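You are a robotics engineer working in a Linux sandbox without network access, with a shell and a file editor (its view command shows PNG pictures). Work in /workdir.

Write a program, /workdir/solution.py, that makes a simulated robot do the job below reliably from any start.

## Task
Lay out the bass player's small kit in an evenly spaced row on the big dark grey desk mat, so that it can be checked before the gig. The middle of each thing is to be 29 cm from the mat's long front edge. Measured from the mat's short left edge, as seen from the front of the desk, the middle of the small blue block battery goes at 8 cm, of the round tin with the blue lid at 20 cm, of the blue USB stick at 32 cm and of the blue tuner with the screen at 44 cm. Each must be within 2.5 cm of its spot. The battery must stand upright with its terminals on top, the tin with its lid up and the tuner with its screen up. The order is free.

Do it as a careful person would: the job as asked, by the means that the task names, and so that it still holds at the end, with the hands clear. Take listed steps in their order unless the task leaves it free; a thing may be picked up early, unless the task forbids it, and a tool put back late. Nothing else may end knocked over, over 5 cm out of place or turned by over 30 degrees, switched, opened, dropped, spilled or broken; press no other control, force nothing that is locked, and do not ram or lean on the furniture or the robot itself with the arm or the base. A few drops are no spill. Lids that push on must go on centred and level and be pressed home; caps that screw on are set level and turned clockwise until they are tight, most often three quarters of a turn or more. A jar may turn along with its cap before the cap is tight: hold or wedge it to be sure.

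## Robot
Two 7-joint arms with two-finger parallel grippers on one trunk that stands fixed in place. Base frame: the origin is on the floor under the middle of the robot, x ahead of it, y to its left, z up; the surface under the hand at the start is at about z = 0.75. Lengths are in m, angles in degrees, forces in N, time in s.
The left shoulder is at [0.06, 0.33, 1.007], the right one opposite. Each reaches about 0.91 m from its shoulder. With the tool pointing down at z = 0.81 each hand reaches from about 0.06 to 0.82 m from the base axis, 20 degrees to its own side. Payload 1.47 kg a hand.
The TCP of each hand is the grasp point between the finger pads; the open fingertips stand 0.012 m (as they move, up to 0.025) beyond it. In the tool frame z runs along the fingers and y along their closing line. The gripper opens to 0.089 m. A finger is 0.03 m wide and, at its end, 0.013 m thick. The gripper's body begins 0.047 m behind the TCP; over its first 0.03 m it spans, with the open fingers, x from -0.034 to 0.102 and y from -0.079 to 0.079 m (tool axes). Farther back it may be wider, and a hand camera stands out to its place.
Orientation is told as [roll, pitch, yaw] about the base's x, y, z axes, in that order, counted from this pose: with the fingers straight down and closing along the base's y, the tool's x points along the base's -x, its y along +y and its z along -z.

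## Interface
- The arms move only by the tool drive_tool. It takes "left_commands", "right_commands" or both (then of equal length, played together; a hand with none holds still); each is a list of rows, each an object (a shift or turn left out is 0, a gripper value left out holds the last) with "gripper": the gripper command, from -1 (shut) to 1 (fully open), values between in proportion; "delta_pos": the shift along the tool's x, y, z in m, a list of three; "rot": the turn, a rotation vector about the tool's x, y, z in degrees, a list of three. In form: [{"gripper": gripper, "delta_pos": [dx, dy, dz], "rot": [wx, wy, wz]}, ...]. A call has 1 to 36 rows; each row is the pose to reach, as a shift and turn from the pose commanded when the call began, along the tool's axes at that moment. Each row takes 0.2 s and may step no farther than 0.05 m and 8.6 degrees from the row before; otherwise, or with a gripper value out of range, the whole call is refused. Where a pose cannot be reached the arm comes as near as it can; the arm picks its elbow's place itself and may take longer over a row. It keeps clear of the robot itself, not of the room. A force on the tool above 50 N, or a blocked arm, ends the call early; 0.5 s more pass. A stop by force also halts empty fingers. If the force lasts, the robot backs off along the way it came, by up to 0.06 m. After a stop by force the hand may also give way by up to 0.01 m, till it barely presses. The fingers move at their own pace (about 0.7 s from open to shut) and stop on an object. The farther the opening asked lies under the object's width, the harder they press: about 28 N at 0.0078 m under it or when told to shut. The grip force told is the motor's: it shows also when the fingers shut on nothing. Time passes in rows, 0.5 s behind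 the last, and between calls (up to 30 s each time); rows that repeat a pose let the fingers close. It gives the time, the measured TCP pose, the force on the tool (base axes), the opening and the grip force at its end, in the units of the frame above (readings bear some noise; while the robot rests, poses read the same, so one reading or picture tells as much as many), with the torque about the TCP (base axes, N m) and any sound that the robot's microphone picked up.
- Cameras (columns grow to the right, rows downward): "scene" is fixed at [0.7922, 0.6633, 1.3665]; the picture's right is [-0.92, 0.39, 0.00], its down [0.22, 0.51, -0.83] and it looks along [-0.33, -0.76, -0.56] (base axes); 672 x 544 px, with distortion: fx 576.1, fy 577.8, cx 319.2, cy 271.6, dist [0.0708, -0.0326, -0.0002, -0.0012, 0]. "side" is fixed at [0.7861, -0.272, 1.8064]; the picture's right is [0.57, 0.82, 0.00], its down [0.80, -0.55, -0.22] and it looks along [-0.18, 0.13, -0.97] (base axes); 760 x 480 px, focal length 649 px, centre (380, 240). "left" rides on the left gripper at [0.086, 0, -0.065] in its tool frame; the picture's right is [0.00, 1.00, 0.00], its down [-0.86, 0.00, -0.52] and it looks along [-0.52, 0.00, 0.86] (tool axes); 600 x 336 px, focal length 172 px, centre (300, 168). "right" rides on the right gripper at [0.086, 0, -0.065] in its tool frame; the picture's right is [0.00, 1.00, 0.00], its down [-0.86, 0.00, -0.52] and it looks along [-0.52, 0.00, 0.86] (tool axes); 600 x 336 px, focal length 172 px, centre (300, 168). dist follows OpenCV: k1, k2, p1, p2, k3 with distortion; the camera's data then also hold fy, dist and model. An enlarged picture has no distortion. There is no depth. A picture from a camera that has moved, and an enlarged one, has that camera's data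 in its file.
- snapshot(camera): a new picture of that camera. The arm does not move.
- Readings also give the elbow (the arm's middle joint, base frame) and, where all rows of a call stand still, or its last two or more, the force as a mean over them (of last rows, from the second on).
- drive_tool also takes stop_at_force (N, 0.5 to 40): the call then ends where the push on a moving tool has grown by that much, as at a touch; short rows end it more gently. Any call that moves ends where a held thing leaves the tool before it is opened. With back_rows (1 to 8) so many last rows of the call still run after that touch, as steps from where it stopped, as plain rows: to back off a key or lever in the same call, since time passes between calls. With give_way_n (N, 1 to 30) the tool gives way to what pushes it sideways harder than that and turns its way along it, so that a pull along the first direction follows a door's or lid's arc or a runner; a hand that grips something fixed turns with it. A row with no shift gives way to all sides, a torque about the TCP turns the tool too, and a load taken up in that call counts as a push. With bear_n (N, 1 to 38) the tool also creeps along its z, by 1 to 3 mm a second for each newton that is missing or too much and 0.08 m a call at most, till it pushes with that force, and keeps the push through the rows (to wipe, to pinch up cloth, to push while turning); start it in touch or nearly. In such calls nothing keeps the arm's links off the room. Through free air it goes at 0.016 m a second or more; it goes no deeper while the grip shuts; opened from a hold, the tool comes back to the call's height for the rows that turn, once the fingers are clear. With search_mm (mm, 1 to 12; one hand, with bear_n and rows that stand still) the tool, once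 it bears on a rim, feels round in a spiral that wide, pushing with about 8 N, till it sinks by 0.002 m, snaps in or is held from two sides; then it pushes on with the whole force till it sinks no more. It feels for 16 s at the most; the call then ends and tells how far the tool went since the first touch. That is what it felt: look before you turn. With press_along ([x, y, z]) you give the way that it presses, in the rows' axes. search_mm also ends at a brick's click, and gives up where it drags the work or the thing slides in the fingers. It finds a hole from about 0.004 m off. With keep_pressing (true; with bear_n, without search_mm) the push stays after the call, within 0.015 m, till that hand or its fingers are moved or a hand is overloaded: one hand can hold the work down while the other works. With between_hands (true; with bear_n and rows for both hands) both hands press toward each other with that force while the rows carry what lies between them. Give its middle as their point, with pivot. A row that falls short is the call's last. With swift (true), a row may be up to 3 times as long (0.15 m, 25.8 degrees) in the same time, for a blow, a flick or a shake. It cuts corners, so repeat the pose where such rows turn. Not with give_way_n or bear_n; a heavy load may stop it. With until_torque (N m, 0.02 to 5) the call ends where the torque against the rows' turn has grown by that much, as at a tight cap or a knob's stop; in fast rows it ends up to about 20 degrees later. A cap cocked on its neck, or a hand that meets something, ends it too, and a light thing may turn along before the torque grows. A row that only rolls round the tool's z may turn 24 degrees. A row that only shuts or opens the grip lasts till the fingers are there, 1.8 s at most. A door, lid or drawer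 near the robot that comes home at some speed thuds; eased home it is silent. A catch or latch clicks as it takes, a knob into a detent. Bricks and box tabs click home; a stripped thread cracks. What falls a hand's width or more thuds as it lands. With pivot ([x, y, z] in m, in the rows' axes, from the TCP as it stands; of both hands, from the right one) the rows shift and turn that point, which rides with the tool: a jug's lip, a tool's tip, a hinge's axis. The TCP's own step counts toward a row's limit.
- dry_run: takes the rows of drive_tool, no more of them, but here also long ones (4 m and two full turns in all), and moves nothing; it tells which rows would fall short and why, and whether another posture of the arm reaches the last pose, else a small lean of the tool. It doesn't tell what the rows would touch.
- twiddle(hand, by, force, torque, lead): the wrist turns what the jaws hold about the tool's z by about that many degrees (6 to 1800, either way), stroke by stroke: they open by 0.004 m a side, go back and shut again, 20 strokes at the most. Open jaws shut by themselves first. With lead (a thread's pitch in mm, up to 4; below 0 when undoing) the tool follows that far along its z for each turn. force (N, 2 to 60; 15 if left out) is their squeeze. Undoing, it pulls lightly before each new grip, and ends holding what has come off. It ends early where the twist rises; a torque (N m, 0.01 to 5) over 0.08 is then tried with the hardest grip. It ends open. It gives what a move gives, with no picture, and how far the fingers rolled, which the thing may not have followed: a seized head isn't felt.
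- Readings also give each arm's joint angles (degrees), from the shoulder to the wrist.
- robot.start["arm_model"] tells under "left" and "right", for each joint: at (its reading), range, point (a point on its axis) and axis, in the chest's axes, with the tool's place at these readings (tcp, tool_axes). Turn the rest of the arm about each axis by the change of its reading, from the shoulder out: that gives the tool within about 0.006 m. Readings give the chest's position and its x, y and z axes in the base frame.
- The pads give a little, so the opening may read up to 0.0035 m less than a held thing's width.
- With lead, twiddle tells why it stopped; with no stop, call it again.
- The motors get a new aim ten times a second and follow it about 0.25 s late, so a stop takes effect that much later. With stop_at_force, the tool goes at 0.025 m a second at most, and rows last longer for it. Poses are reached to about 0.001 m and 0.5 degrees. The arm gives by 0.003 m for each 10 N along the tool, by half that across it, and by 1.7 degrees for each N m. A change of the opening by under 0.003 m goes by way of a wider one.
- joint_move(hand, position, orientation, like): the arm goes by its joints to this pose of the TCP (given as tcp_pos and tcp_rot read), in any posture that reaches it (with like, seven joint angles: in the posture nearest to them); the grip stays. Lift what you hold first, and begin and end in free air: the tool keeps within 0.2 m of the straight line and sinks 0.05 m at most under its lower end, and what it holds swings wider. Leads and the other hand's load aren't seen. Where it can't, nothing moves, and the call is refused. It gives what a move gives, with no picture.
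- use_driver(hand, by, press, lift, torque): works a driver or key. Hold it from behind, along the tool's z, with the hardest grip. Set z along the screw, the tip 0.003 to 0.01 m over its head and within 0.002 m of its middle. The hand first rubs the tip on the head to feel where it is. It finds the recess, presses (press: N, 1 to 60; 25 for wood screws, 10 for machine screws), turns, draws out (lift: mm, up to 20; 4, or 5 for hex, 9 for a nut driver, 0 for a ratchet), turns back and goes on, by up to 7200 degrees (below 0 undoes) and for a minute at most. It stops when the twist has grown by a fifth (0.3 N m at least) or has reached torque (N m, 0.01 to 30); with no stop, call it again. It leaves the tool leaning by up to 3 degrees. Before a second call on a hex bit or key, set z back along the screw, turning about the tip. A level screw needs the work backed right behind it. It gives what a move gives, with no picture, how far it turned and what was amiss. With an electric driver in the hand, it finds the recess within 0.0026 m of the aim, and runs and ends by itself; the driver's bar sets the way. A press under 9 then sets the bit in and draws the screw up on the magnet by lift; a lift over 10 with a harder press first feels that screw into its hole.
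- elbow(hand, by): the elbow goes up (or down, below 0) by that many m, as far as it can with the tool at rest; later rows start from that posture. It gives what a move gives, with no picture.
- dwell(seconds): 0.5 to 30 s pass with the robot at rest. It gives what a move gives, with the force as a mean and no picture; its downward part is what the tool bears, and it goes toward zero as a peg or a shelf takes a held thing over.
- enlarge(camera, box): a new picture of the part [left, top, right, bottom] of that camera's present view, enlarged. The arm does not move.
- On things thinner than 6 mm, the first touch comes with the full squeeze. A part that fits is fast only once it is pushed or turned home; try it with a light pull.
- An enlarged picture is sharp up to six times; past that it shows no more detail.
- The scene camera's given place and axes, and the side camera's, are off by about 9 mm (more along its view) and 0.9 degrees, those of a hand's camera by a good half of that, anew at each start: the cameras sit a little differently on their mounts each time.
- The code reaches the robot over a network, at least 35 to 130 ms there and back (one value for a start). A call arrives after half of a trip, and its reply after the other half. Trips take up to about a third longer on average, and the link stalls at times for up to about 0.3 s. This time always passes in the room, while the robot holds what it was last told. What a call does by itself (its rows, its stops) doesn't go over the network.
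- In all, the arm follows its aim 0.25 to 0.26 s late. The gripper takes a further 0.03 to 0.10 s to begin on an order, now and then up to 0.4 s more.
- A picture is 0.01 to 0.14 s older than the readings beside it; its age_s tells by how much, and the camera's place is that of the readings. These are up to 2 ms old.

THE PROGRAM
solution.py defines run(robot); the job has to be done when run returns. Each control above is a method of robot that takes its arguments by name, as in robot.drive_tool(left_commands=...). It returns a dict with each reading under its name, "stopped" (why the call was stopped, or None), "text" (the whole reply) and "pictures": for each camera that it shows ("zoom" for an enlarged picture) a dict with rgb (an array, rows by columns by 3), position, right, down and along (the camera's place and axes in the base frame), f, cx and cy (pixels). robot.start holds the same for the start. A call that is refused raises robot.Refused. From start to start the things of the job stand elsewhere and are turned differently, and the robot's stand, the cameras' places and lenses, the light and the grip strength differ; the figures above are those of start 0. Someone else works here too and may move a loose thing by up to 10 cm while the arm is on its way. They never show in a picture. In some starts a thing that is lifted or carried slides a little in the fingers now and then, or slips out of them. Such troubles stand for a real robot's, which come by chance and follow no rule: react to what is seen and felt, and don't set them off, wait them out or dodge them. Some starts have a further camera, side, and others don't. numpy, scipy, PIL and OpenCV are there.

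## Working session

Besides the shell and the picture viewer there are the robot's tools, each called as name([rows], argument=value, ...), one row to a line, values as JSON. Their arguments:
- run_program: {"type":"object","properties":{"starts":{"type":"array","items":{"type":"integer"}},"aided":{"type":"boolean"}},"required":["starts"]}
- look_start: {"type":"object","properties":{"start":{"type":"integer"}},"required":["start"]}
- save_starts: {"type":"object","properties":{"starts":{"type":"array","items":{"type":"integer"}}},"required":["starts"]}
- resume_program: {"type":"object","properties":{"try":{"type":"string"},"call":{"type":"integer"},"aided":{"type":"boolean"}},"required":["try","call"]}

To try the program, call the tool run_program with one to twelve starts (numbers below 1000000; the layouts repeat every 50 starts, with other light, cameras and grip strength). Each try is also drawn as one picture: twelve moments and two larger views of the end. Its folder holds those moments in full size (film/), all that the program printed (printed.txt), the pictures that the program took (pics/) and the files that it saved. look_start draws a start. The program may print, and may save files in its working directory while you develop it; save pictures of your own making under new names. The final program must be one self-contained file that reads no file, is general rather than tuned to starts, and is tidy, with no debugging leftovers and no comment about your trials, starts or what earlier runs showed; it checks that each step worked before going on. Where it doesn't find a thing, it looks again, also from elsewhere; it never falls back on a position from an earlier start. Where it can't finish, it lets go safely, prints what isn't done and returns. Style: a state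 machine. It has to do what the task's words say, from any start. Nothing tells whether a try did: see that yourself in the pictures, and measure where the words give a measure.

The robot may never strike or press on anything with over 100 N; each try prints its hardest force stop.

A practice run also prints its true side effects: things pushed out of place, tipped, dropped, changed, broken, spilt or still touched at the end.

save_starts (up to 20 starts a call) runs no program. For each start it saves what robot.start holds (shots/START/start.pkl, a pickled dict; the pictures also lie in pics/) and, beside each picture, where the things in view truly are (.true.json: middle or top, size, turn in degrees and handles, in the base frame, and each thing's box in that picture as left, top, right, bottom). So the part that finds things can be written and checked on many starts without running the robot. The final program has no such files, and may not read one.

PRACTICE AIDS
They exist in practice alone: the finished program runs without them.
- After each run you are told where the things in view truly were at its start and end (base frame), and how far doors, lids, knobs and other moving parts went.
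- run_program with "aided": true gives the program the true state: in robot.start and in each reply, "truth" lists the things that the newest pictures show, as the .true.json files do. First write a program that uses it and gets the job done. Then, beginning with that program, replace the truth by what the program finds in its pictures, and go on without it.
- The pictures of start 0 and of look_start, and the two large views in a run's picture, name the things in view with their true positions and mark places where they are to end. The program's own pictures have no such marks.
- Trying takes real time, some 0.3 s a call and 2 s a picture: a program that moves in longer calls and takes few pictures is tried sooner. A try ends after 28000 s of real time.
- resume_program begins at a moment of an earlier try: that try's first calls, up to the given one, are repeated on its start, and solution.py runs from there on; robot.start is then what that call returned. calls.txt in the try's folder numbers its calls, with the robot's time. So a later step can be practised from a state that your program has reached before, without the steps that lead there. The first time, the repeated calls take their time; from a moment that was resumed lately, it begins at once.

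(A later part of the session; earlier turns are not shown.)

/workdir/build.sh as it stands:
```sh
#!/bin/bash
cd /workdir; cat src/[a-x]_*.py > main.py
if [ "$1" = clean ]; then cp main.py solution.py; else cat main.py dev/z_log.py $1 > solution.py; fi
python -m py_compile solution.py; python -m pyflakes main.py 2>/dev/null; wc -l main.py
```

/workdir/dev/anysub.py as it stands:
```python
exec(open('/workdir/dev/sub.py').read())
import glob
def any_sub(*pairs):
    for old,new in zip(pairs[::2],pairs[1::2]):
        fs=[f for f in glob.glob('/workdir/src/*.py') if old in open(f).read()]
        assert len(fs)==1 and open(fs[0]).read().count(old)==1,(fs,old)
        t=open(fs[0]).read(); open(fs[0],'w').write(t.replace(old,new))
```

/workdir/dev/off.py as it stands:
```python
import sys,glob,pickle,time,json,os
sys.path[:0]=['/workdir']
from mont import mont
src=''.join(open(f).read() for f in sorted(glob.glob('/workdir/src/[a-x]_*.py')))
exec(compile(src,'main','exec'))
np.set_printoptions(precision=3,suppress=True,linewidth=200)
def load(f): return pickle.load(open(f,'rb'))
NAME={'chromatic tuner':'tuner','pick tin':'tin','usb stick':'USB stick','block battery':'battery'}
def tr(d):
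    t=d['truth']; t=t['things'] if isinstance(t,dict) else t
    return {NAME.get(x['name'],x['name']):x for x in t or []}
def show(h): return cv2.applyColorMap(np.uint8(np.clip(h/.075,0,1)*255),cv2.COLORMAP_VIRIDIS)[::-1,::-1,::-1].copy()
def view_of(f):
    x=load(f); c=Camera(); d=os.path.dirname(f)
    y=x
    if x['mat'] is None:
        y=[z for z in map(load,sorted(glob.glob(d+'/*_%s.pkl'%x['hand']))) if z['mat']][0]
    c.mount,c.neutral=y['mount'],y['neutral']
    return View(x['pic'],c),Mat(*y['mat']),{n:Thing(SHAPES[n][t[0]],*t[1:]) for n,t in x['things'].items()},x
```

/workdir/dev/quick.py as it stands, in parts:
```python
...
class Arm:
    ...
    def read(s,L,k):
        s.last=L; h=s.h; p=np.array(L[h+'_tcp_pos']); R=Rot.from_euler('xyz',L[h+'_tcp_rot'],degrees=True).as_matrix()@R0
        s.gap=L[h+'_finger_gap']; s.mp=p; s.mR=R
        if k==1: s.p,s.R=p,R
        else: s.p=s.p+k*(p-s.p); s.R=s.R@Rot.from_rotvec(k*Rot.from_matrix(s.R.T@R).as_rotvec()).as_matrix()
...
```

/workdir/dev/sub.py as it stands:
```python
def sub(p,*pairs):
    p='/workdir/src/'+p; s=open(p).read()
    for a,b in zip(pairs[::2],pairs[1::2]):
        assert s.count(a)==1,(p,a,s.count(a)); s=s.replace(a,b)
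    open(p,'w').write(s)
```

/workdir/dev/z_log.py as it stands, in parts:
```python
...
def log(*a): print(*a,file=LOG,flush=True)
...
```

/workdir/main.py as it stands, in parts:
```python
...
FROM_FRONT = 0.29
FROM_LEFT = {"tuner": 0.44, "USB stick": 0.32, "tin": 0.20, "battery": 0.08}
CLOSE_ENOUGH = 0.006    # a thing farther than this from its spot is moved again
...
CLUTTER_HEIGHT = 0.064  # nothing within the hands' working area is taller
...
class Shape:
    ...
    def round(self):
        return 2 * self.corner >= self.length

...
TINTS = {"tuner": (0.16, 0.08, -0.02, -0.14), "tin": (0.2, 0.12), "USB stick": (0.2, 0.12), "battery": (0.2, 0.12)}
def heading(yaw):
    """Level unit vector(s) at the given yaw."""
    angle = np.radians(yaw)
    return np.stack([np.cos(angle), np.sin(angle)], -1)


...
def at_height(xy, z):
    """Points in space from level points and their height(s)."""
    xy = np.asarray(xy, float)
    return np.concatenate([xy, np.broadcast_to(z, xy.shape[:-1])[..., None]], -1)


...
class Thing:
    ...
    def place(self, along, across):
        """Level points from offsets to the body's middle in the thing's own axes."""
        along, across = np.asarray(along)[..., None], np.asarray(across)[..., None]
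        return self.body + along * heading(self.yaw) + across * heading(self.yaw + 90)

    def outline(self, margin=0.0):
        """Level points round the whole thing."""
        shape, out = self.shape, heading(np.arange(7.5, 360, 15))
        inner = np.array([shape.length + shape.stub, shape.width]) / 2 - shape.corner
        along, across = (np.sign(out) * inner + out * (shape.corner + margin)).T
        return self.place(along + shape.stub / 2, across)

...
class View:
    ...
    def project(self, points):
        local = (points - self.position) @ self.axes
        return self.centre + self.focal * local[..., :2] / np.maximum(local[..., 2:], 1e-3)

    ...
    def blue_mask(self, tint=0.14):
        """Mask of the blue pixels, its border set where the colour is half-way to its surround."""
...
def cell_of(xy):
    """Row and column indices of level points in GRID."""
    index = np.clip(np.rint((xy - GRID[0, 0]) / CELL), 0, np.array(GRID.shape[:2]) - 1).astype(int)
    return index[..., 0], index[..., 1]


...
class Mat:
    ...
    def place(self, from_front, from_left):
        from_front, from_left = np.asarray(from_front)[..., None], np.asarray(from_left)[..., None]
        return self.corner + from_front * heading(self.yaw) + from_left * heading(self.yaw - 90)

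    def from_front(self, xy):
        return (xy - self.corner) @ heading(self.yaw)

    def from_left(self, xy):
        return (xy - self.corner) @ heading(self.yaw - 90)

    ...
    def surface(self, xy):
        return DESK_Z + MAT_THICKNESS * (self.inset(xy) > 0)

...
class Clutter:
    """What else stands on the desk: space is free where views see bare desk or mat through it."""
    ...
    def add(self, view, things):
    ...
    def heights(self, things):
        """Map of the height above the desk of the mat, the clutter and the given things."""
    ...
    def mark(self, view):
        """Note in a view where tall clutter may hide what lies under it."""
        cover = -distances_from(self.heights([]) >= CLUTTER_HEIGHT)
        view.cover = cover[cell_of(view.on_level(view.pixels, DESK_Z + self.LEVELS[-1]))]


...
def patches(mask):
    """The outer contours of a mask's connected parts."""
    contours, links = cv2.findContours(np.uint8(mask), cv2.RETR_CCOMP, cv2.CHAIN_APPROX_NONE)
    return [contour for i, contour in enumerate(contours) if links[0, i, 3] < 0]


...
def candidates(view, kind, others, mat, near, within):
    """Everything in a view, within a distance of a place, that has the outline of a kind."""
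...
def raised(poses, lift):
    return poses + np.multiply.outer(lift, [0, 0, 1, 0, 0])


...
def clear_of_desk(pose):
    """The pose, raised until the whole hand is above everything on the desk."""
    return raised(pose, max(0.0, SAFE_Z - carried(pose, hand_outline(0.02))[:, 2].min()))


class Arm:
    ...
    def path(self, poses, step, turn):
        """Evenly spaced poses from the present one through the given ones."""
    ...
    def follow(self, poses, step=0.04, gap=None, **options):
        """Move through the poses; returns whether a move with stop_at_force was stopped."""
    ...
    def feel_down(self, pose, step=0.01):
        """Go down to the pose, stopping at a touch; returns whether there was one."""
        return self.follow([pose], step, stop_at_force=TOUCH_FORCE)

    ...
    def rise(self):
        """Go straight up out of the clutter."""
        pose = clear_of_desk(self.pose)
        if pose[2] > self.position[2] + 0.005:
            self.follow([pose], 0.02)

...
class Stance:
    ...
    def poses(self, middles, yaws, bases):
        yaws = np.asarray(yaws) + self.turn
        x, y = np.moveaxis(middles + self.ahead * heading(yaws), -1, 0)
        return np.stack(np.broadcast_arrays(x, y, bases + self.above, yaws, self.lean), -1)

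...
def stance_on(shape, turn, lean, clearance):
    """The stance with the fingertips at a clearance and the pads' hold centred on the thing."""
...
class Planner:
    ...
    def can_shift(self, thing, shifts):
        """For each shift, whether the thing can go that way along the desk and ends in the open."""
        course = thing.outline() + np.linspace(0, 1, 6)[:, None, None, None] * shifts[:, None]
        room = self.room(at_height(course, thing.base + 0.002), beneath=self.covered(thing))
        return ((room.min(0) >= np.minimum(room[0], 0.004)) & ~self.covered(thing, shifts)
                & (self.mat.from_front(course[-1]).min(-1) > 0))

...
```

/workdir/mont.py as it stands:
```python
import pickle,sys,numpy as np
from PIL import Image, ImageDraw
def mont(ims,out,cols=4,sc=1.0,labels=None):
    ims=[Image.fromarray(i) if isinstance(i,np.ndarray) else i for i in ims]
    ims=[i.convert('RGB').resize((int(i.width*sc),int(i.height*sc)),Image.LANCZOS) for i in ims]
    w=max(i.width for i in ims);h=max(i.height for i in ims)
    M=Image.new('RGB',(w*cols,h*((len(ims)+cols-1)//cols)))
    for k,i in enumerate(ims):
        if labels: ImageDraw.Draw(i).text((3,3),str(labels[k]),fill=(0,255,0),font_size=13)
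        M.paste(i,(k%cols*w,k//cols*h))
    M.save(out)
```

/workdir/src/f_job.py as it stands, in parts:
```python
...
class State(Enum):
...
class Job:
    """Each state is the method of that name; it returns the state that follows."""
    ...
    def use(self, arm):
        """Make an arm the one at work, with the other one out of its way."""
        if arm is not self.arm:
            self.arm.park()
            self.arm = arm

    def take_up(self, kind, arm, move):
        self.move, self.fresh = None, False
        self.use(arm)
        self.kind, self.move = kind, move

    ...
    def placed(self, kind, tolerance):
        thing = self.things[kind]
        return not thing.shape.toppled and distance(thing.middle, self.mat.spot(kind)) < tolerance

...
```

View /workdir/runs/020_start33/film.png

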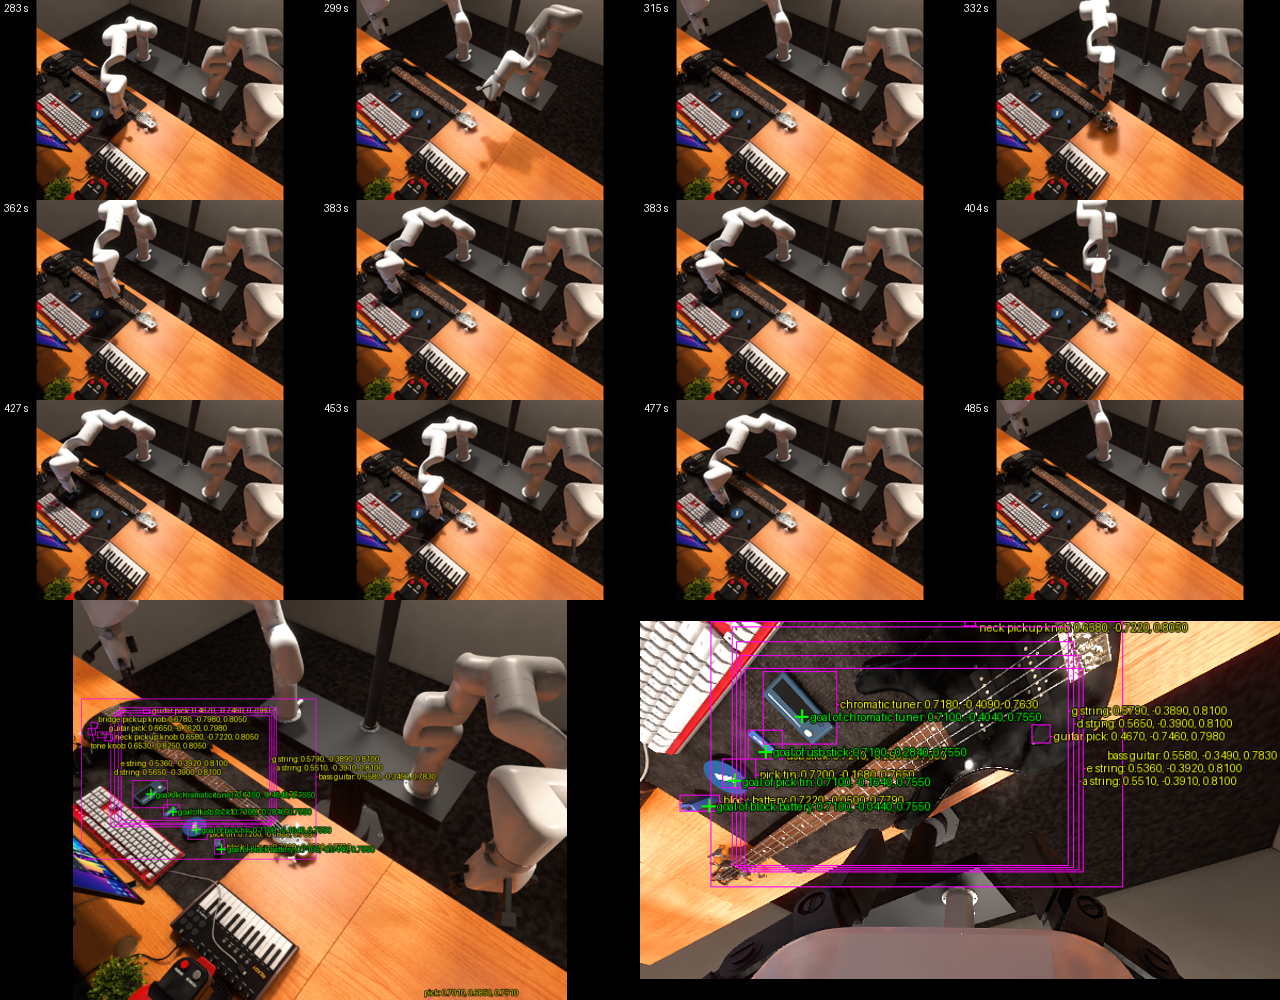

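```bash
cd /workdir; cat > /tmp/e4.py <<'EOF'
exec(open('/workdir/dev/anysub.py').read())
any_sub('''                    & (self.mat.surface(near) == thing.base) & self.can_shift(thing, push * ways))
''','''                    & (self.mat.surface(near) == thing.base) & (self.mat.from_front(near) > 0.02)
                    & self.can_shift(thing, push * ways))
''')
EOF
python /tmp/e4.py
cat > dev/shove.py <<'EOF'
# dev: once the row is laid, push things in under the neck, one after the other, and let the job mend it
CASES=[('tin',0.0),('tuner',0.02),('USB stick',0.0),('tin',-0.028)]     # middle, from the neck's back edge
_review=Job.review
def review(self):
    if not CASES: return _review(self)
    kind,off=CASES.pop(0); t=self.things[kind]; arm=self.arms[1]; self.use(arm); m=self.mat
    self.looks.clear(); self.troubles=0; self.mishaps=[]; self.surveys=1
    if not self.placed(kind,.01): log('NOT PLACED, no shove'); return State.REVIEW
    left=m.from_left(t.middle); fr=np.arange(.23,.05,-.002)
    tall=self.clutter.heights([])[cell_of(m.place(fr,left))]>=CLUTTER_HEIGHT
    edge=fr[tall.argmax()]; back=(m.from_front(t.outline())-m.from_front(t.middle)).max()
    log('SHOVE',kind,'edge',edge,'back',back)
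    if kind=='tin':
        a=np.array([*m.place(m.from_front(t.middle)+back+.022,left),.755+.031,m.yaw+180,0]); b=a.copy(); b[:2]=m.place(edge+off+back+.015,left)
        arm.rise(); arm.follow([clear_of_desk(a)],gap=0.012); arm.feel_down(a); arm.follow([b],.005,stop_at_force=8); arm.follow([b+[.01,0,0,0,0]])
    else:
        d=.02 if kind=='tuner' else .015
        s=stance_on(replace(t.shape,width=0.,height=.002),0,0,0); a=s.poses(t.middle+d*heading(m.yaw)*(1 if kind!='tuner' else 0),m.yaw+180,t.top)
        arm.rise(); arm.follow([clear_of_desk(a)],gap=0.); arm.feel_down(raised(a,.01)); arm.feel_down(raised(a,-.005),.003)
        goal=max(edge+off,edge+.024-(d if kind!='tuner' else 0))
        sh=(goal-m.from_front(t.middle))*heading(m.yaw)
        arm.follow([arm.pose+np.r_[sh,0,0,0]],.004,bear_n=5,press_along=(-arm.axes[2]).tolist())
    arm.rise()
    self.things[kind]=replace(t,body=m.place(edge+off+.08,left)); self.take_up(kind,arm,None)
    return State.LOOK
Job.review=review
EOF
./build.sh dev/shove.py; tail -3 runs/020_start33/calls.txt | cut -c1-200; for s in 57 76 83; do tail -1 runs/017_start$s/calls.txt | cut -c1-100; done
```

```text
1538 main.py
260 482.4 s enlarge
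261 482.7 s enlarge
262 485.0 s joint_move
181 328.4 s joint_move
135 256.4 s joint_move
202 343.6 s joint_move
```

resume_program(try="020_start33", call=262, aided=true)

```text
start 33: the program ran to its end; ended at 692 s after 119 calls; force stops 0; side effects: none; picture: runs/021_start33/film.png
truly, at the start (base frame, m): block battery middle [0.73, 0.2, 0.774], turned -90.0 degrees; desk mat top [0.71, -0.25, 0.755], turned -90.0 degrees; pick tin middle [0.7, 0.32, 0.76], turned -90.0 degrees; usb stick middle [0.73, 0.1, 0.754], turned -90.0 degrees; chromatic tuner middle [0.56, 0.3, 0.758], turned -90.0 degrees; e string middle [0.536, -0.392, 0.81], slid to -0.0 (shut 0.0, open 0.002); a string middle [0.551, -0.391, 0.81], slid to -0.0 (shut 0.0, open 0.002); d string middle [0.565, -0.39, 0.81], slid to 0.0 (shut 0.0, open 0.002); g string middle [0.579, -0.389, 0.81], slid to 0.0 (shut 0.0, open 0.002); e tuning key middle [0.508, 0.099, 0.773], turned to -0.0 degrees (shut 0.0, open 540.0); ribbed desk mat middle [0.672, -0.372, 0.752], turned -91.0 degrees; a tuning key middle [0.519, 0.151, 0.773], turned to -0.0 degrees (shut 0.0, open 540.0); g tuning key middle [0.619, 0.107, 0.773], turned to 0.0 degrees (shut 0.0, open 540.0)
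truly, at the end (base frame, m): block battery middle [0.722, -0.05, 0.779], turned -121.0 degrees; desk mat top [0.71, -0.25, 0.755], turned -90.0 degrees; pick tin middle [0.72, -0.168, 0.765], turned -137.0 degrees; usb stick middle [0.719, -0.289, 0.759], turned 179.0 degrees; chromatic tuner middle [0.717, -0.41, 0.763], turned 179.0 degrees; bass guitar middle [0.558, -0.349, 0.783], turned -91.0 degrees; guitar pick middle [0.467, -0.746, 0.798], turned -160.0 degrees; neck pickup knob middle [0.658, -0.722, 0.805], turned to 300.0 degrees (shut 0.0, open 300.0); guitar pick middle [0.665, -0.762, 0.798], turned 90.0 degrees; e string middle [0.536, -0.392, 0.81], slid to -0.0 (shut 0.0, open 0.002); a string middle [0.551, -0.391, 0.81], slid to -0.0 (shut 0.0, open 0.002); d string middle [0.565, -0.39, 0.81], slid to 0.0 (shut 0.0, open 0.002); g string middle [0.579, -0.389, 0.81], slid to 0.0 (shut 0.0, open 0.002); bridge pickup knob middle [0.678, -0.798, 0.805], turned to 300.0 degrees (shut 0.0, open 300.0); tone knob middle [0.653, -0.825, 0.805], turned to 300.0 degrees (shut 0.0, open 300.0); pick middle [0.701, 0.685, 0.751], turned 112.0 degrees
truly, parts that move: e string slides from 0 (shut) to 2 (open) mm: -0 at the start, -0 to -0 on the way, -0 at the end; a string slides from 0 (shut) to 2 (open) mm: -0 at the start, -0 to -0 on the way, -0 at the end; d string slides from 0 (shut) to 2 (open) mm: 0 at the start, 0 to 0 on the way, 0 at the end; g string slides from 0 (shut) to 2 (open) mm: 0 at the start, 0 to 0 on the way, 0 at the end; e tuning key turns from 0 (shut) to 540 (open) degrees: -0 at the start, -0 to -0 on the way, -0 at the end; a tuning key turns from 0 (shut) to 540 (open) degrees: -0 at the start, -0 to -0 on the way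, -0 at the end; g tuning key turns from 0 (shut) to 540 (open) degrees: 0 at the start, 0 to 0 on the way, 0 at the end; d tuning key turns from 0 (shut) to 540 (open) degrees: 0 at the start, 0 to 0 on the way, 0 at the end
REVIEW: the right hand fell short
REVIEW: the right hand fell short
The tuner is 43.8 cm from the mat's left edge and 28.5 cm from its front edge.
The USB stick is 31.8 cm from the mat's left edge and 28.5 cm from its front edge.
The tin is 19.7 cm from the mat's left edge and 28.4 cm from its front edge.
The battery is 7.9 cm from the mat's left edge and 28.3 cm from its front edge.
```

```bash
cd /workdir; python /tmp/sum.py runs/021_start33; grep -n -A9 "^SHOVE" runs/021_start33/log.txt | cut -c1-200; grep "^  est" runs/021_start33/log.txt | cut -c1-150
```

```text
== runs/021_start33
  mat Mat(corner=array([0.44077699, 0.03359546]), yaw=np.float64(-1.1350022
    drive r 553.6 14 [0.756, -0.153, 0.8714] [  0   1 172] F [-0.2, 0.5, 0.7] gap 0.0129 0.1 [12 69  9 24 -9 86 24]  OUT OF REACH
    RECOVER None right
      est tuner [ 0.6921 -0.4084] 179 h 0.017 misfit 0.21 True err [75.1 -1.4] 0 tilt 0
    SEARCH tuner right
  tuner r (0.624,-0.408) y180 l10 -> (0.648,-0.383) y180 l10 s3.6 SLIDE
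  tuner r (0.643,-0.385) y178 l0 -> (0.718,-0.409) y178 l0 s0.0 
  USB stick r (0.624,-0.288) y180 l10 -> (0.643,-0.294) y180 l10 s3.4 SLIDE
  USB stick r (0.628,-0.292) y178 l0 -> (0.720,-0.289) y178 l0 s0.2 
    drive r 680.4 6 [0.768, -0.1836, 0.8652] [  0   2 179] F [-1.2, -0.9, 0.2] gap 0.0116 0.1 [10 67  6 30 -6 82 14]  OUT OF REACH
    RECOVER USB stick right
    REVIEW USB stick right
  looks 9 reach 4 grasp 2 median err 0.8 min j6 28
36:SHOVE tin edge 0.15199999999999994 back 0.038342053006577836
37-    drive r 553.6 14 [0.756, -0.153, 0.8714] [  0   1 172] F [-0.2, 0.5, 0.7] gap 0.0129 0.1 [12 69  9 24 -9 86 24]  OUT OF REACH 
38-RECOVER None right
39-    drive r 555.3 5 [0.6969, -0.1672, 0.9989] [  0   1 172] F [-0.5, 0.1, 0.5] gap 0.0129 0.0 [10 41  9 54 -6 85 25]   
40-    joint r 557.0 0 [0.5186, -0.6208, 1.0503] [  0   0 148] F [-0.6, -0.4, 0.8] gap 0.0129 0.0 [-30  13  -3  87   1  80   0]   
41-CHOOSE None right
42:SHOVE tuner edge 0.15999999999999995 back 0.049565100124189465
43-    drive r 559.8 10 [0.7192, -0.4075, 0.8612] [  0   0 179] F [0.9, -0.3, 0.1] gap 0.0 22.7 [-13  45   9  69  -7  66  -2]   
44-    drive r 562.7 7 [0.7186, -0.4079, 0.8066] [  0   0 179] F [0.8, -0.8, -0.9] gap 0.0 22.9 [-13  49   9  72  -8  60  -2]   
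45-    drive r 564.3 6 [0.7192, -0.408, 0.796] [  0   0 179] F [0.1, 0.9, -0.2] gap 0.0 23.0 [-12  50   9  72  -8  59  -2] stopped in row 5 (right hand): the force on the tool changed by as much as wa
46-    drive r 569.4 23 [0.6341, -0.407, 0.7962] [  0   0 179] F [1.4, 0.0, 3.7] gap 0.0 21.9 [-16  33   9 101  -7  46  -2]   
47-    drive r 571.0 5 [0.6167, -0.4059, 0.796] [  0   0 179] F [1.0, -0.7, 4.0] gap 0.0 21.5 [-16  30   9 106  -7  44  -2]   
48-    drive r 572.6 5 [0.6149, -0.4061, 0.8564] [  0   0 179] F [0.7, -0.2, -0.1] gap 0.0 22.8 [-16  24  10 104  -5  53  -3]   
49-LOOK tuner right
50-    drive r 573.9 4 [0.6249, -0.4, 0.8984] [  0  15 173] F [0.1, 0.3, -0.3] gap 0.0886 0.1 [-16  14  10 116  -4  35   3]   
51-   pic 12
--
105:SHOVE USB stick edge 0.15399999999999994 back 0.029080528439502096
106-    drive r 621.2 5 [0.733, -0.2903, 0.8601] [  0   0 179] F [-0.1, 0.1, -0.6] gap 0.0001 22.3 [ 0 48  5 65 -5 68  7]   
107-    drive r 624.4 8 [0.7338, -0.2919, 0.7985] [  0   0 179] F [0.3, 0.1, -0.2] gap 0.0001 23.0 [ 0 52  5 67 -5 61  6]   
108-    drive r 626.2 6 [0.7349, -0.2915, 0.788] [  0   0 179] F [0.4, 1.2, -0.8] gap 0.0001 22.9 [ 0 53  5 67 -5 60  6] stopped in row 6 (right hand): the force on the tool changed by as much as was 
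109-    drive r 631.4 23 [0.6494, -0.2896, 0.788] [  0   0 179] F [2.3, -0.3, 4.8] gap 0.0001 22.3 [-1 36  6 98 -4 46  8]   
110-    drive r 634.0 10 [0.613, -0.2894, 0.7882] [  0   0 179] F [0.0, 0.0, 4.6] gap 0.0001 21.4 [ -1  30   6 108  -4  42   8]   
111-    drive r 635.5 5 [0.6131, -0.2891, 0.8586] [  0   0 179] F [-0.1, -0.4, 0.3] gap 0.0001 22.9 [ -1  23   6 105  -3  52   8]   
112-LOOK USB stick right
113-    drive r 636.9 4 [0.5953, -0.2933, 0.8982] [   0   15 -176] F [-0.3, 0.5, 0.3] gap 0.0887 0.1 [ -3   8   7 124  -2  33   1]   
114-   pic 23
--
162:SHOVE tin edge 0.15199999999999994 back 0.038342053006577836
163-    drive r 680.4 6 [0.768, -0.1836, 0.8652] [  0   2 179] F [-1.2, -0.9, 0.2] gap 0.0116 0.1 [10 67  6 30 -6 82 14]  OUT OF REACH 
164-RECOVER USB stick right
165-    drive r 682.1 5 [0.7153, -0.1928, 0.9993] [  0   2 179] F [0.0, -0.2, -0.1] gap 0.0116 0.0 [ 9 44  6 48 -5 86 15]   
166-    joint r 683.7 0 [0.5186, -0.6214, 1.0507] [  0   0 148] F [-0.7, 0.2, 0.3] gap 0.0116 0.0 [-32  13   0  87   0  80   0]   
167-LOOK USB stick right
168-    drive r 686.4 11 [0.6547, -0.2917, 0.8991] [   0   15 -176] F [-0.8, 0.9, -0.6] gap 0.0889 0.1 [-10  19  14 110  -8  37   6]   
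169-   pic 32
170-   pic 33
171-  est USB stick [ 0.7193 -0.2895] 179 h 0.009 misfit 0.16 True err [ 0.3 -0.5] 0 tilt 0
  est tuner [ 0.7182 -0.4089] 179 h 0.017 misfit 0.21 True err [0.2 0.1] 0 tilt 0
  est tin [ 0.7213 -0.169 ] 61 h 0.023 misfit 0.25 True err [ 1.3 -1. ] 18 tilt 0
  est USB stick [ 0.7189 -0.291 ] 178 h 0.009 misfit 0.19 True err [ 0.9 -1. ] -1 tilt 0
  est battery [ 0.7221 -0.0507] 57 h 0.045 misfit 0.15 True err [ 0.1 -0.7] -2 tilt 0
  est tuner [ 0.6921 -0.4084] 179 h 0.017 misfit 0.21 True err [75.1 -1.4] 0 tilt 0
  est tuner [ 0.6167 -0.4072] 178 h 0.017 misfit 0.20 True err [-0.3 -0.2] -1 tilt 0
  est tuner [ 0.6172 -0.4079] 179 h 0.017 misfit 0.24 True err [ 0.2 -0.9] 0 tilt 0
  est tuner [ 0.6429 -0.3848] 179 h 0.017 misfit 0.44 True err [ 1.9 -0.8] 0 tilt 0
  est tuner [ 0.7172 -0.4101] 179 h 0.017 misfit 0.30 True err [ 0.2 -0.1] 0 tilt 0
  est USB stick [ 0.611  -0.2883] 179 h 0.009 misfit 0.15 True err [ 1.  -1.3] 0 tilt 0
  est USB stick [ 0.6112 -0.2882] 179 h 0.009 misfit 0.12 True err [ 1.2 -1.2] 0 tilt 0
  est USB stick [ 0.6275 -0.292 ] 178 h 0.009 misfit 0.30 True err [0.5 0. ] -1 tilt 0
  est USB stick [ 0.7194 -0.2895] 179 h 0.009 misfit 0.14 True err [ 0.4 -0.5] 0 tilt 0
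  est USB stick [ 0.7193 -0.2895] 179 h 0.009 misfit 0.16 True err [ 0.3 -0.5] 0 tilt 0
```

```bash
cd /workdir; python - <<'EOF'
t=open('dev/shove.py').read()
t=t.replace("""    if kind=='tin':
""","""    if kind=='tin':
        s=stance_on(replace(t.shape,width=0.,height=.002),0,0,0); a=s.poses(t.middle,m.yaw+180,t.top); sh=-.075*heading(m.yaw)
        arm.rise(); arm.follow([clear_of_desk(a)],gap=0.); arm.feel_down(raised(a,.01)); arm.feel_down(raised(a,-.005),.003)
        arm.follow([arm.pose+np.r_[sh,0,0,0]],.004,bear_n=5,press_along=(-arm.axes[2]).tolist()); t=replace(t,body=t.body+sh)
""").replace("back+.022","back+.03")
t=t.replace("CASES=[('tin',0.0),('tuner',0.02),('USB stick',0.0),('tin',-0.028)]","CASES=[('tin',0.0),('tin',-0.026),('tuner',0.024),('USB stick',0.0)]")
open('dev/shove.py','w').write(t)
EOF
./build.sh dev/shove.py
cat > /tmp/v2.py <<'EOF'
exec(open('/workdir/dev/off.py').read())
d=sys.argv[1]; fs=sorted(glob.glob(d+'/*.pkl'),key=lambda f:int(os.path.basename(f).split('_')[0]))
v,mat,things,x=view_of(fs[12]); C=Clutter(mat)
for f in fs[:12]: C.add(view_of(f)[0],[replace(t,body=np.array(tr(load(fs[11])).get(k,{'centre':t.body})['centre'][:2])) for k,t in things.items()])
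ims=[]
for n in map(int,sys.argv[2:]):
    v,mat,th,x=view_of(fs[n]); C.mark(v); k=x['kind']; im=np.uint8(255*(v.rgb/255)**.7); print(fs[n],k,tr(x).get(k,{}).get('centre'),th[k].middle)
    cv2.drawContours(im,patches(v.cover>0),-1,(255,255,0),1); cv2.drawContours(im,patches(v.blue_mask(TINTS[k][0])),-1,(255,0,255),1)
    for c in candidates(v,k,[t for n,t in th.items() if n!=k],mat,th[k].middle,.15):
        print('  ',c.middle,c.yaw,c.misfit,c.shape.height); cv2.polylines(im,[np.int32(v.project(at_height(c.outline(),c.top)))],True,(0,255,0))
    ims.append(cv2.resize(im,(600,336)))
ims+=[ims[0]*0]*(len(ims)%2)
cv2.imwrite('/workdir/v/a.png',np.vstack([np.hstack(ims[i:i+2]) for i in range(0,len(ims),2)])[...,::-1])
EOF
python /tmp/v2.py runs/021_start33 12 13 14 15
```

```text
1538 main.pyTraceback (most recent call last):
  File "/tmp/v2.py", line 4, in <module>
    for f in fs[:12]: C.add(view_of(f)[0],[replace(t,body=np.array(tr(load(fs[11])).get(k,{'centre':t.body})['centre'][:2])) for k,t in things.items()])
                            ~~~~~~~^^^
  File "<string>", line 17, in view_of
IndexError: list index out of range
```

View /workdir/v/a.png

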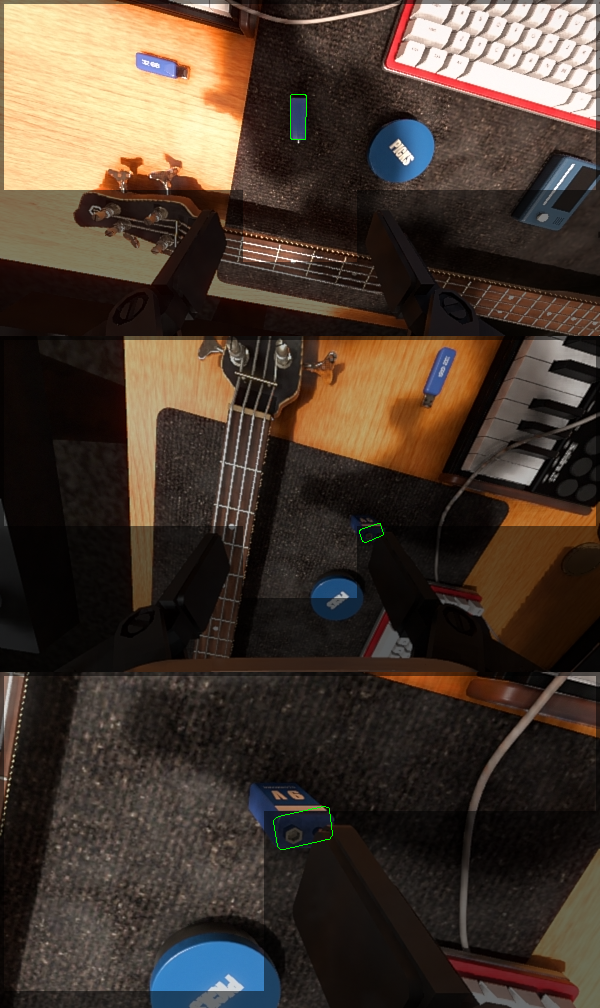

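```bash
cd /workdir; sed -i "s/for f in fs\[:12\]: C.add.*/for f in fs[6:12]: C.add(view_of(f)[0],things.values())/" /tmp/v2.py; python /tmp/v2.py runs/021_start33 12 13 14 15
```

```text
runs/021_start33/12_look_right.pkl tuner [0.617, -0.407, 0.763] [ 0.692 -0.408]
runs/021_start33/13_look_right.pkl tuner [0.617, -0.407, 0.763] [ 0.692 -0.408]
runs/021_start33/14_search_right.pkl tuner [0.617, -0.407, 0.763] [ 0.692 -0.408]
runs/021_start33/15_search_right.pkl tuner [0.617, -0.407, 0.763] [ 0.692 -0.408]
   [ 0.617 -0.407] -1.6085394507928186 0.19837262125047192 0.017
```

View /workdir/v/a.png

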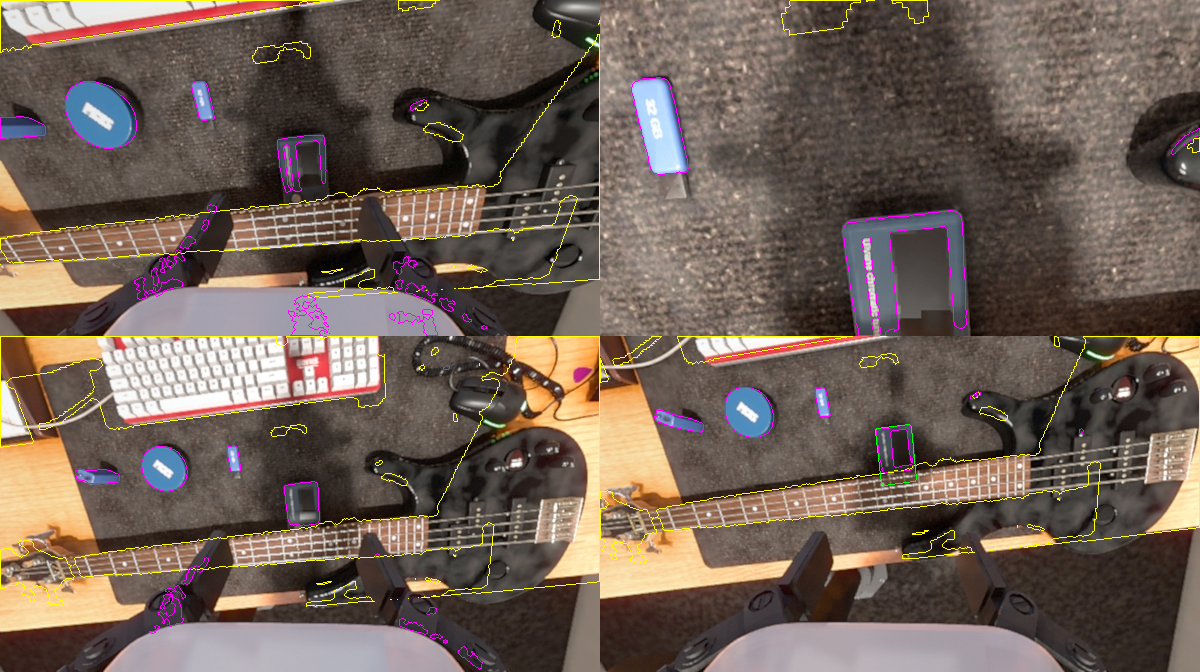

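```bash
cd /workdir; cat > /tmp/v3.py <<'EOF'
exec(open('/workdir/dev/off.py').read().replace("exec(compile(src,","exec(compile(src.replace('(0.4, 0.25)','(0.4, 1.5)').replace('tint == TINTS[kind][0]','True'),"))
d=sys.argv[1]; fs=sorted(glob.glob(d+'/*.pkl'),key=lambda f:int(os.path.basename(f).split('_')[0]))
v,mat,things,x=view_of(fs[12]); C=Clutter(mat)
for f in fs[6:12]: C.add(view_of(f)[0],things.values())
T0=dict(TINTS)
for n in map(int,sys.argv[2:]):
    v,mat,th,x=view_of(fs[n]); C.mark(v); k=x['kind']; T=tr(x).get(k,{}).get('centre',[0,0]); print(fs[n],k,T)
    for t in T0[k][:3]:
        TINTS[k]=(t,)
        for c in candidates(v,k,[t for n,t in th.items() if n!=k],mat,th[k].middle,.15): print('  tint',t,'err',(c.middle-T[:2])*1e3,round(c.yaw),'%.2f'%c.misfit,c.shape.height)
EOF
python /tmp/v3.py runs/021_start33 12 14 15 16 17 23 24
```

```text
runs/021_start33/12_look_right.pkl tuner [0.617, -0.407, 0.763]
  tint 0.08 err [ 1.875 -0.197] -2 0.28 0.017
runs/021_start33/14_search_right.pkl tuner [0.617, -0.407, 0.763]
  tint 0.16 err [ 1.335 -0.964] 178 0.32 0.017
  tint 0.08 err [ 0.921 -1.67 ] -179 0.10 0.017
runs/021_start33/15_search_right.pkl tuner [0.617, -0.407, 0.763]
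  tint 0.16 err [-0.263 -0.21 ] -2 0.20 0.017
  tint 0.08 err [ 0.053 -0.79 ] 179 0.24 0.017
runs/021_start33/16_look_right.pkl tuner [0.617, -0.407, 0.763]
  tint 0.16 err [ 0.702 -1.051] 180 0.31 0.017
  tint 0.08 err [ 0.535 -0.452] 179 0.12 0.017
runs/021_start33/17_look_right.pkl tuner [0.617, -0.407, 0.763]
  tint 0.16 err [ 0.171 -0.918] 179 0.24 0.017
  tint 0.08 err [ 0.476 -0.855] 179 0.13 0.017
runs/021_start33/23_look_right.pkl USB stick [0.61, -0.287, 0.759]
  tint 0.2 err [ 0.284 -1.174] 179 0.38 0.009
  tint 0.12 err [ 0.295 -1.44 ] 180 0.41 0.009
runs/021_start33/24_look_right.pkl USB stick [0.61, -0.287, 0.759]
  tint 0.2 err [14.028 -1.613] -1 0.15 0.009
  tint 0.12 err [ 0.698 -1.16 ] 179 0.23 0.009
```

resume_program(try="017_start76", call=135, aided=true)

```text
start 76: the program crashed; ended at 577 s after 181 calls; force stops 0; side effects: none; picture: runs/022_start76/film.png
truly, at the start (base frame, m): block battery middle [0.676, 0.236, 0.774], turned -146.0 degrees; desk mat top [0.66, -0.25, 0.755], turned -90.0 degrees; pick tin middle [0.65, 0.32, 0.76], turned -90.0 degrees; usb stick middle [0.68, 0.1, 0.754], turned -90.0 degrees; chromatic tuner middle [0.49, 0.303, 0.758], turned -90.0 degrees; e string middle [0.486, -0.392, 0.81], slid to -0.0 (shut 0.0, open 0.002); a string middle [0.501, -0.391, 0.81], slid to -0.0 (shut 0.0, open 0.002); d string middle [0.515, -0.39, 0.81], slid to 0.0 (shut 0.0, open 0.002); e tuning key middle [0.458, 0.099, 0.773], turned to -0.0 degrees (shut 0.0, open 540.0); g string middle [0.529, -0.389, 0.81], slid to 0.0 (shut 0.0, open 0.002); g tuning key middle [0.569, 0.107, 0.773], turned to 0.0 degrees (shut 0.0, open 540.0); a tuning key middle [0.469, 0.151, 0.773], turned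 to -0.0 degrees (shut 0.0, open 540.0); ribbed desk mat middle [0.622, -0.371, 0.752], turned -91.0 degrees; d tuning key middle [0.556, 0.162, 0.773], turned to 0.0 degrees (shut 0.0, open 540.0); control key middle [0.769, -0.135, 0.782], slid to -0.0 (shut 0.0, open 0.004); system key middle [0.769, -0.159, 0.782], slid to -0.0 (shut 0.0, open 0.004)
truly, at the end (base frame, m): block battery middle [0.672, -0.049, 0.779], turned 179.0 degrees; desk mat top [0.66, -0.25, 0.755], turned -90.0 degrees; pick tin middle [0.535, -0.169, 0.765], turned -104.0 degrees; usb stick middle [0.668, -0.289, 0.759], turned 179.0 degrees; chromatic tuner middle [0.669, -0.409, 0.763], turned 179.0 degrees; e tuning key middle [0.458, 0.099, 0.773], turned to -0.0 degrees (shut 0.0, open 540.0); a tuning key middle [0.469, 0.151, 0.773], turned to -0.0 degrees (shut 0.0, open 540.0); g tuning key middle [0.569, 0.107, 0.773], turned to 0.0 degrees (shut 0.0, open 540.0); d tuning key middle [0.556, 0.162, 0.773], turned to 0.0 degrees (shut 0.0, open 540.0); pick middle [0.651, 0.686, 0.751], turned 112.0 degrees; pick tin lid middle [0.535, -0.169, 0.774], turned -104.0 degrees; pick middle [0.685, 0.709, 0.751], turned 9.0 degrees; pick middle [0.746, 0.596, 0.75], turned 147.0 degrees; pick middle [0.759, 0.554, 0.75], turned -36.0 degrees; treble a piano key middle [0.792, 0.094, 0.777], slid to -0.0 (shut 0.0, open 0.006); treble b piano key middle [0.792, 0.074, 0.777], slid to -0.0 (shut 0.0, open 0.006)
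truly, parts that move: e string slides from 0 (shut) to 2 (open) mm: -0 at the start, -0 to -0 on the way, -0 at the end; a string slides from 0 (shut) to 2 (open) mm: -0 at the start, -0 to -0 on the way, -0 at the end; d string slides from 0 (shut) to 2 (open) mm: 0 at the start, 0 to 0 on the way, 0 at the end; e tuning key turns from 0 (shut) to 540 (open) degrees: -0 at the start, -0 to -0 on the way, -0 at the end; g string slides from 0 (shut) to 2 (open) mm: 0 at the start, 0 to 0 on the way, 0 at the end; g tuning key turns from 0 (shut) to 540 (open) degrees: 0 at the start, 0 to 0 on the way, 0 at the end; a tuning key turns from 0 (shut) to 540 (open) degrees: -0 at the start, -0 to -0 on the way, -0 at the end; d tuning key turns from 0 (shut) to 540 (open) degrees: 0 at the start, 0 to 0 on the way, 0 at the end
Traceback (most recent call last):
  File "solution.py", line 1587, in run
    Job(Proxy(robot)).run()
    ~~~~~~~~~~~~~~~~~~~~~^^
  File "solution.py", line 1214, in run
    state = getattr(self, state.name.lower())()
  File "solution.py", line 1593, in review
    kind,off=CASES.pop(0); t=self.things[kind]; arm=self.arms[1]; self.use(arm); m=self.mat
                             ~~~~~~~~~~~^^^^^^
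KeyError: 'tin'
```

```bash
cd /workdir; python /tmp/sum.py runs/022_start76 | head -30; grep -A14 "^SHOVE" runs/022_start76/log.txt | cut -c1-170|head -20; python /tmp/v2.py runs/022_start76 12 13 14 15 16 17;  python /tmp/v3.py runs/022_start76 12 13 14 15 16 17 18 19 20 21
```

```text
== runs/022_start76
  mat Mat(corner=array([0.38940011, 0.03372125]), yaw=np.float64(-1.1222413
    SEARCH tin right
      est tin [ 0.5365 -0.1682] 3 h 0.023 misfit 0.18 False err [1.5 0.8] -73 tilt 0
      est tin [ 0.5365 -0.1682] 3 h 0.023 misfit 0.18 False err [1.5 0.8] -73 tilt 0
    SEARCH tin right
      est tin [ 0.5368 -0.1686] -16 h 0.023 misfit 0.21 False err [1.8 0.4] 88 tilt 0
      est tin [ 0.5368 -0.1686] -16 h 0.023 misfit 0.21 False err [1.8 0.4] 88 tilt 0
    SEARCH tin right
      est tin [ 0.5364 -0.1688] 0 h 0.023 misfit 0.20 False err [1.4 0.2] -76 tilt 0
      est tin [ 0.5364 -0.1688] 0 h 0.023 misfit 0.20 False err [1.4 0.2] -76 tilt 0
    SEARCH tin right
  mat Mat(corner=array([0.38940011, 0.03372125]), yaw=np.float64(-1.1222413
  mat Mat(corner=array([0.38940011, 0.03372125]), yaw=np.float64(-1.1222413
  mat Mat(corner=array([0.38940011, 0.03372125]), yaw=np.float64(-1.1222413
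  looks 5 reach 0 grasp 0 median err 1.4 min j6 24
SHOVE tin edge 0.14999999999999994 back 0.038244368708630794
    drive r 328.6 14 [0.6668, -0.1732, 0.8596] [  0   0 179] F [1.0, 0.3, -0.5] gap 0.0 20.5 [ 8 37  9 84 -6 60 19]   
    drive r 331.3 6 [0.6682, -0.1716, 0.8131] [  0   0 179] F [0.2, 0.6, -1.0] gap 0.0 20.4 [ 8 40  8 85 -6 54 19]   
    drive r 333.4 7 [0.6703, -0.1719, 0.8023] [  0   0 179] F [-1.1, 0.2, -0.1] gap 0.0 20.6 [ 8 42  8 85 -7 54 19] stopped in row 7 (right hand): the force on the tool c
    drive r 338.0 20 [0.5971, -0.1699, 0.8024] [  0   0 179] F [1.4, -0.6, 5.6] gap 0.0 20.8 [  8  29   9 106  -6  44  22]   
    drive r 339.4 4 [0.5935, -0.1706, 0.8557] [  0   0 179] F [-0.5, 0.0, 0.2] gap 0.0 20.6 [  8  24  10 105  -5  52  21]   
    drive r 340.7 3 [0.6586, -0.1725, 0.8561] [  0   0 179] F [0.0, -0.5, 0.3] gap 0.0121 0.0 [ 8 35  8 86 -6 59 19]   
    drive r 344.4 9 [0.6637, -0.1725, 0.7852] [  0   0 179] F [0.6, 0.2, 0.3] gap 0.0121 0.1 [ 9 42  8 88 -6 51 19]   
    drive r 348.2 16 [0.5877, -0.17, 0.7845] [  0   0 179] F [0.5, 0.6, 0.0] gap 0.0121 0.1 [  9  30   8 109  -6  42  22]   
    drive r 349.2 2 [0.5982, -0.1702, 0.7845] [  0   0 179] F [-0.8, 0.4, -0.4] gap 0.0121 0.0 [  9  31   8 106  -6  43  22]   
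    drive r 350.9 5 [0.5973, -0.1702, 0.861] [  0   0 179] F [-0.3, 0.2, 0.8] gap 0.0121 0.0 [  9  24   9 104  -5  53  21]   
LOOK tin right
    drive r 352.5 5 [0.5508, -0.1886, 0.9007] [   0   15 -164] F [0.2, 0.7, 0.2] gap 0.0888 0.2 [  5   4  11 129  -2  32   2]   
   pic 12
   pic 13
runs/022_start76/12_look_right.pkl tin [0.535, -0.169, 0.765] [ 0.615 -0.171]
   [ 0.534 -0.169] -8.954982493625522 0.16264261698104412 0.023
runs/022_start76/13_look_right.pkl tin [0.535, -0.169, 0.765] [ 0.534 -0.169]
   [ 0.534 -0.169] -7.18577681034364 0.1801145729441129 0.023
runs/022_start76/14_look_right.pkl tin [0.535, -0.169, 0.765] [ 0.534 -0.169]
runs/022_start76/15_look_right.pkl tin [0.535, -0.169, 0.765] [ 0.534 -0.169]
runs/022_start76/16_search_right.pkl tin [0.535, -0.169, 0.765] [ 0.534 -0.169]
runs/022_start76/17_search_right.pkl tin [0.535, -0.169, 0.765] [ 0.534 -0.169]
runs/022_start76/12_look_right.pkl tin [0.535, -0.169, 0.765]
  tint 0.2 err [-1.126 -0.392] -9 0.16 0.023
  tint 0.12 err [-2.728 -0.842] -8 0.41 0.023
runs/022_start76/13_look_right.pkl tin [0.535, -0.169, 0.765]
  tint 0.2 err [-0.619 -0.343] -7 0.18 0.023
  tint 0.12 err [-1.766 -0.469] -3 0.24 0.023
runs/022_start76/14_look_right.pkl tin [0.535, -0.169, 0.765]
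  tint 0.2 err [ 0.179 -0.513] 46 0.42 0.023
  tint 0.12 err [-0.211 -0.594] 0 0.63 0.023
runs/022_start76/15_look_right.pkl tin [0.535, -0.169, 0.765]
  tint 0.2 err [ 0.767 -0.533] 7 0.26 0.023
  tint 0.12 err [ 0.59  -0.576] 1 0.33 0.023
runs/022_start76/16_search_right.pkl tin [0.535, -0.169, 0.765]
  tint 0.12 err [-0.808 -0.909] 8 0.62 0.023
runs/022_start76/17_search_right.pkl tin [0.535, -0.169, 0.765]
  tint 0.2 err [ 1.056 -0.381] -23 0.29 0.023
  tint 0.12 err [ 1.942 -0.865] -7 0.29 0.023
runs/022_start76/18_search_right.pkl tin [0.535, -0.169, 0.765]
  tint 0.12 err [-0.725 -2.653] 0 0.59 0.023
runs/022_start76/19_search_right.pkl tin [0.535, -0.169, 0.765]
  tint 0.12 err [-3.895 -1.707] -23 0.65 0.023
runs/022_start76/20_search_right.pkl tin [0.535, -0.169, 0.765]
  tint 0.2 err [1.515 0.807] 3 0.18 0.023
  tint 0.12 err [2.148 0.9  ] 4 0.19 0.023
runs/022_start76/21_look_right.pkl tin [0.535, -0.169, 0.765]
  tint 0.2 err [ 0.344 -0.387] -4 0.41 0.023
  tint 0.12 err [-0.217 -0.38 ] -4 0.66 0.023
```

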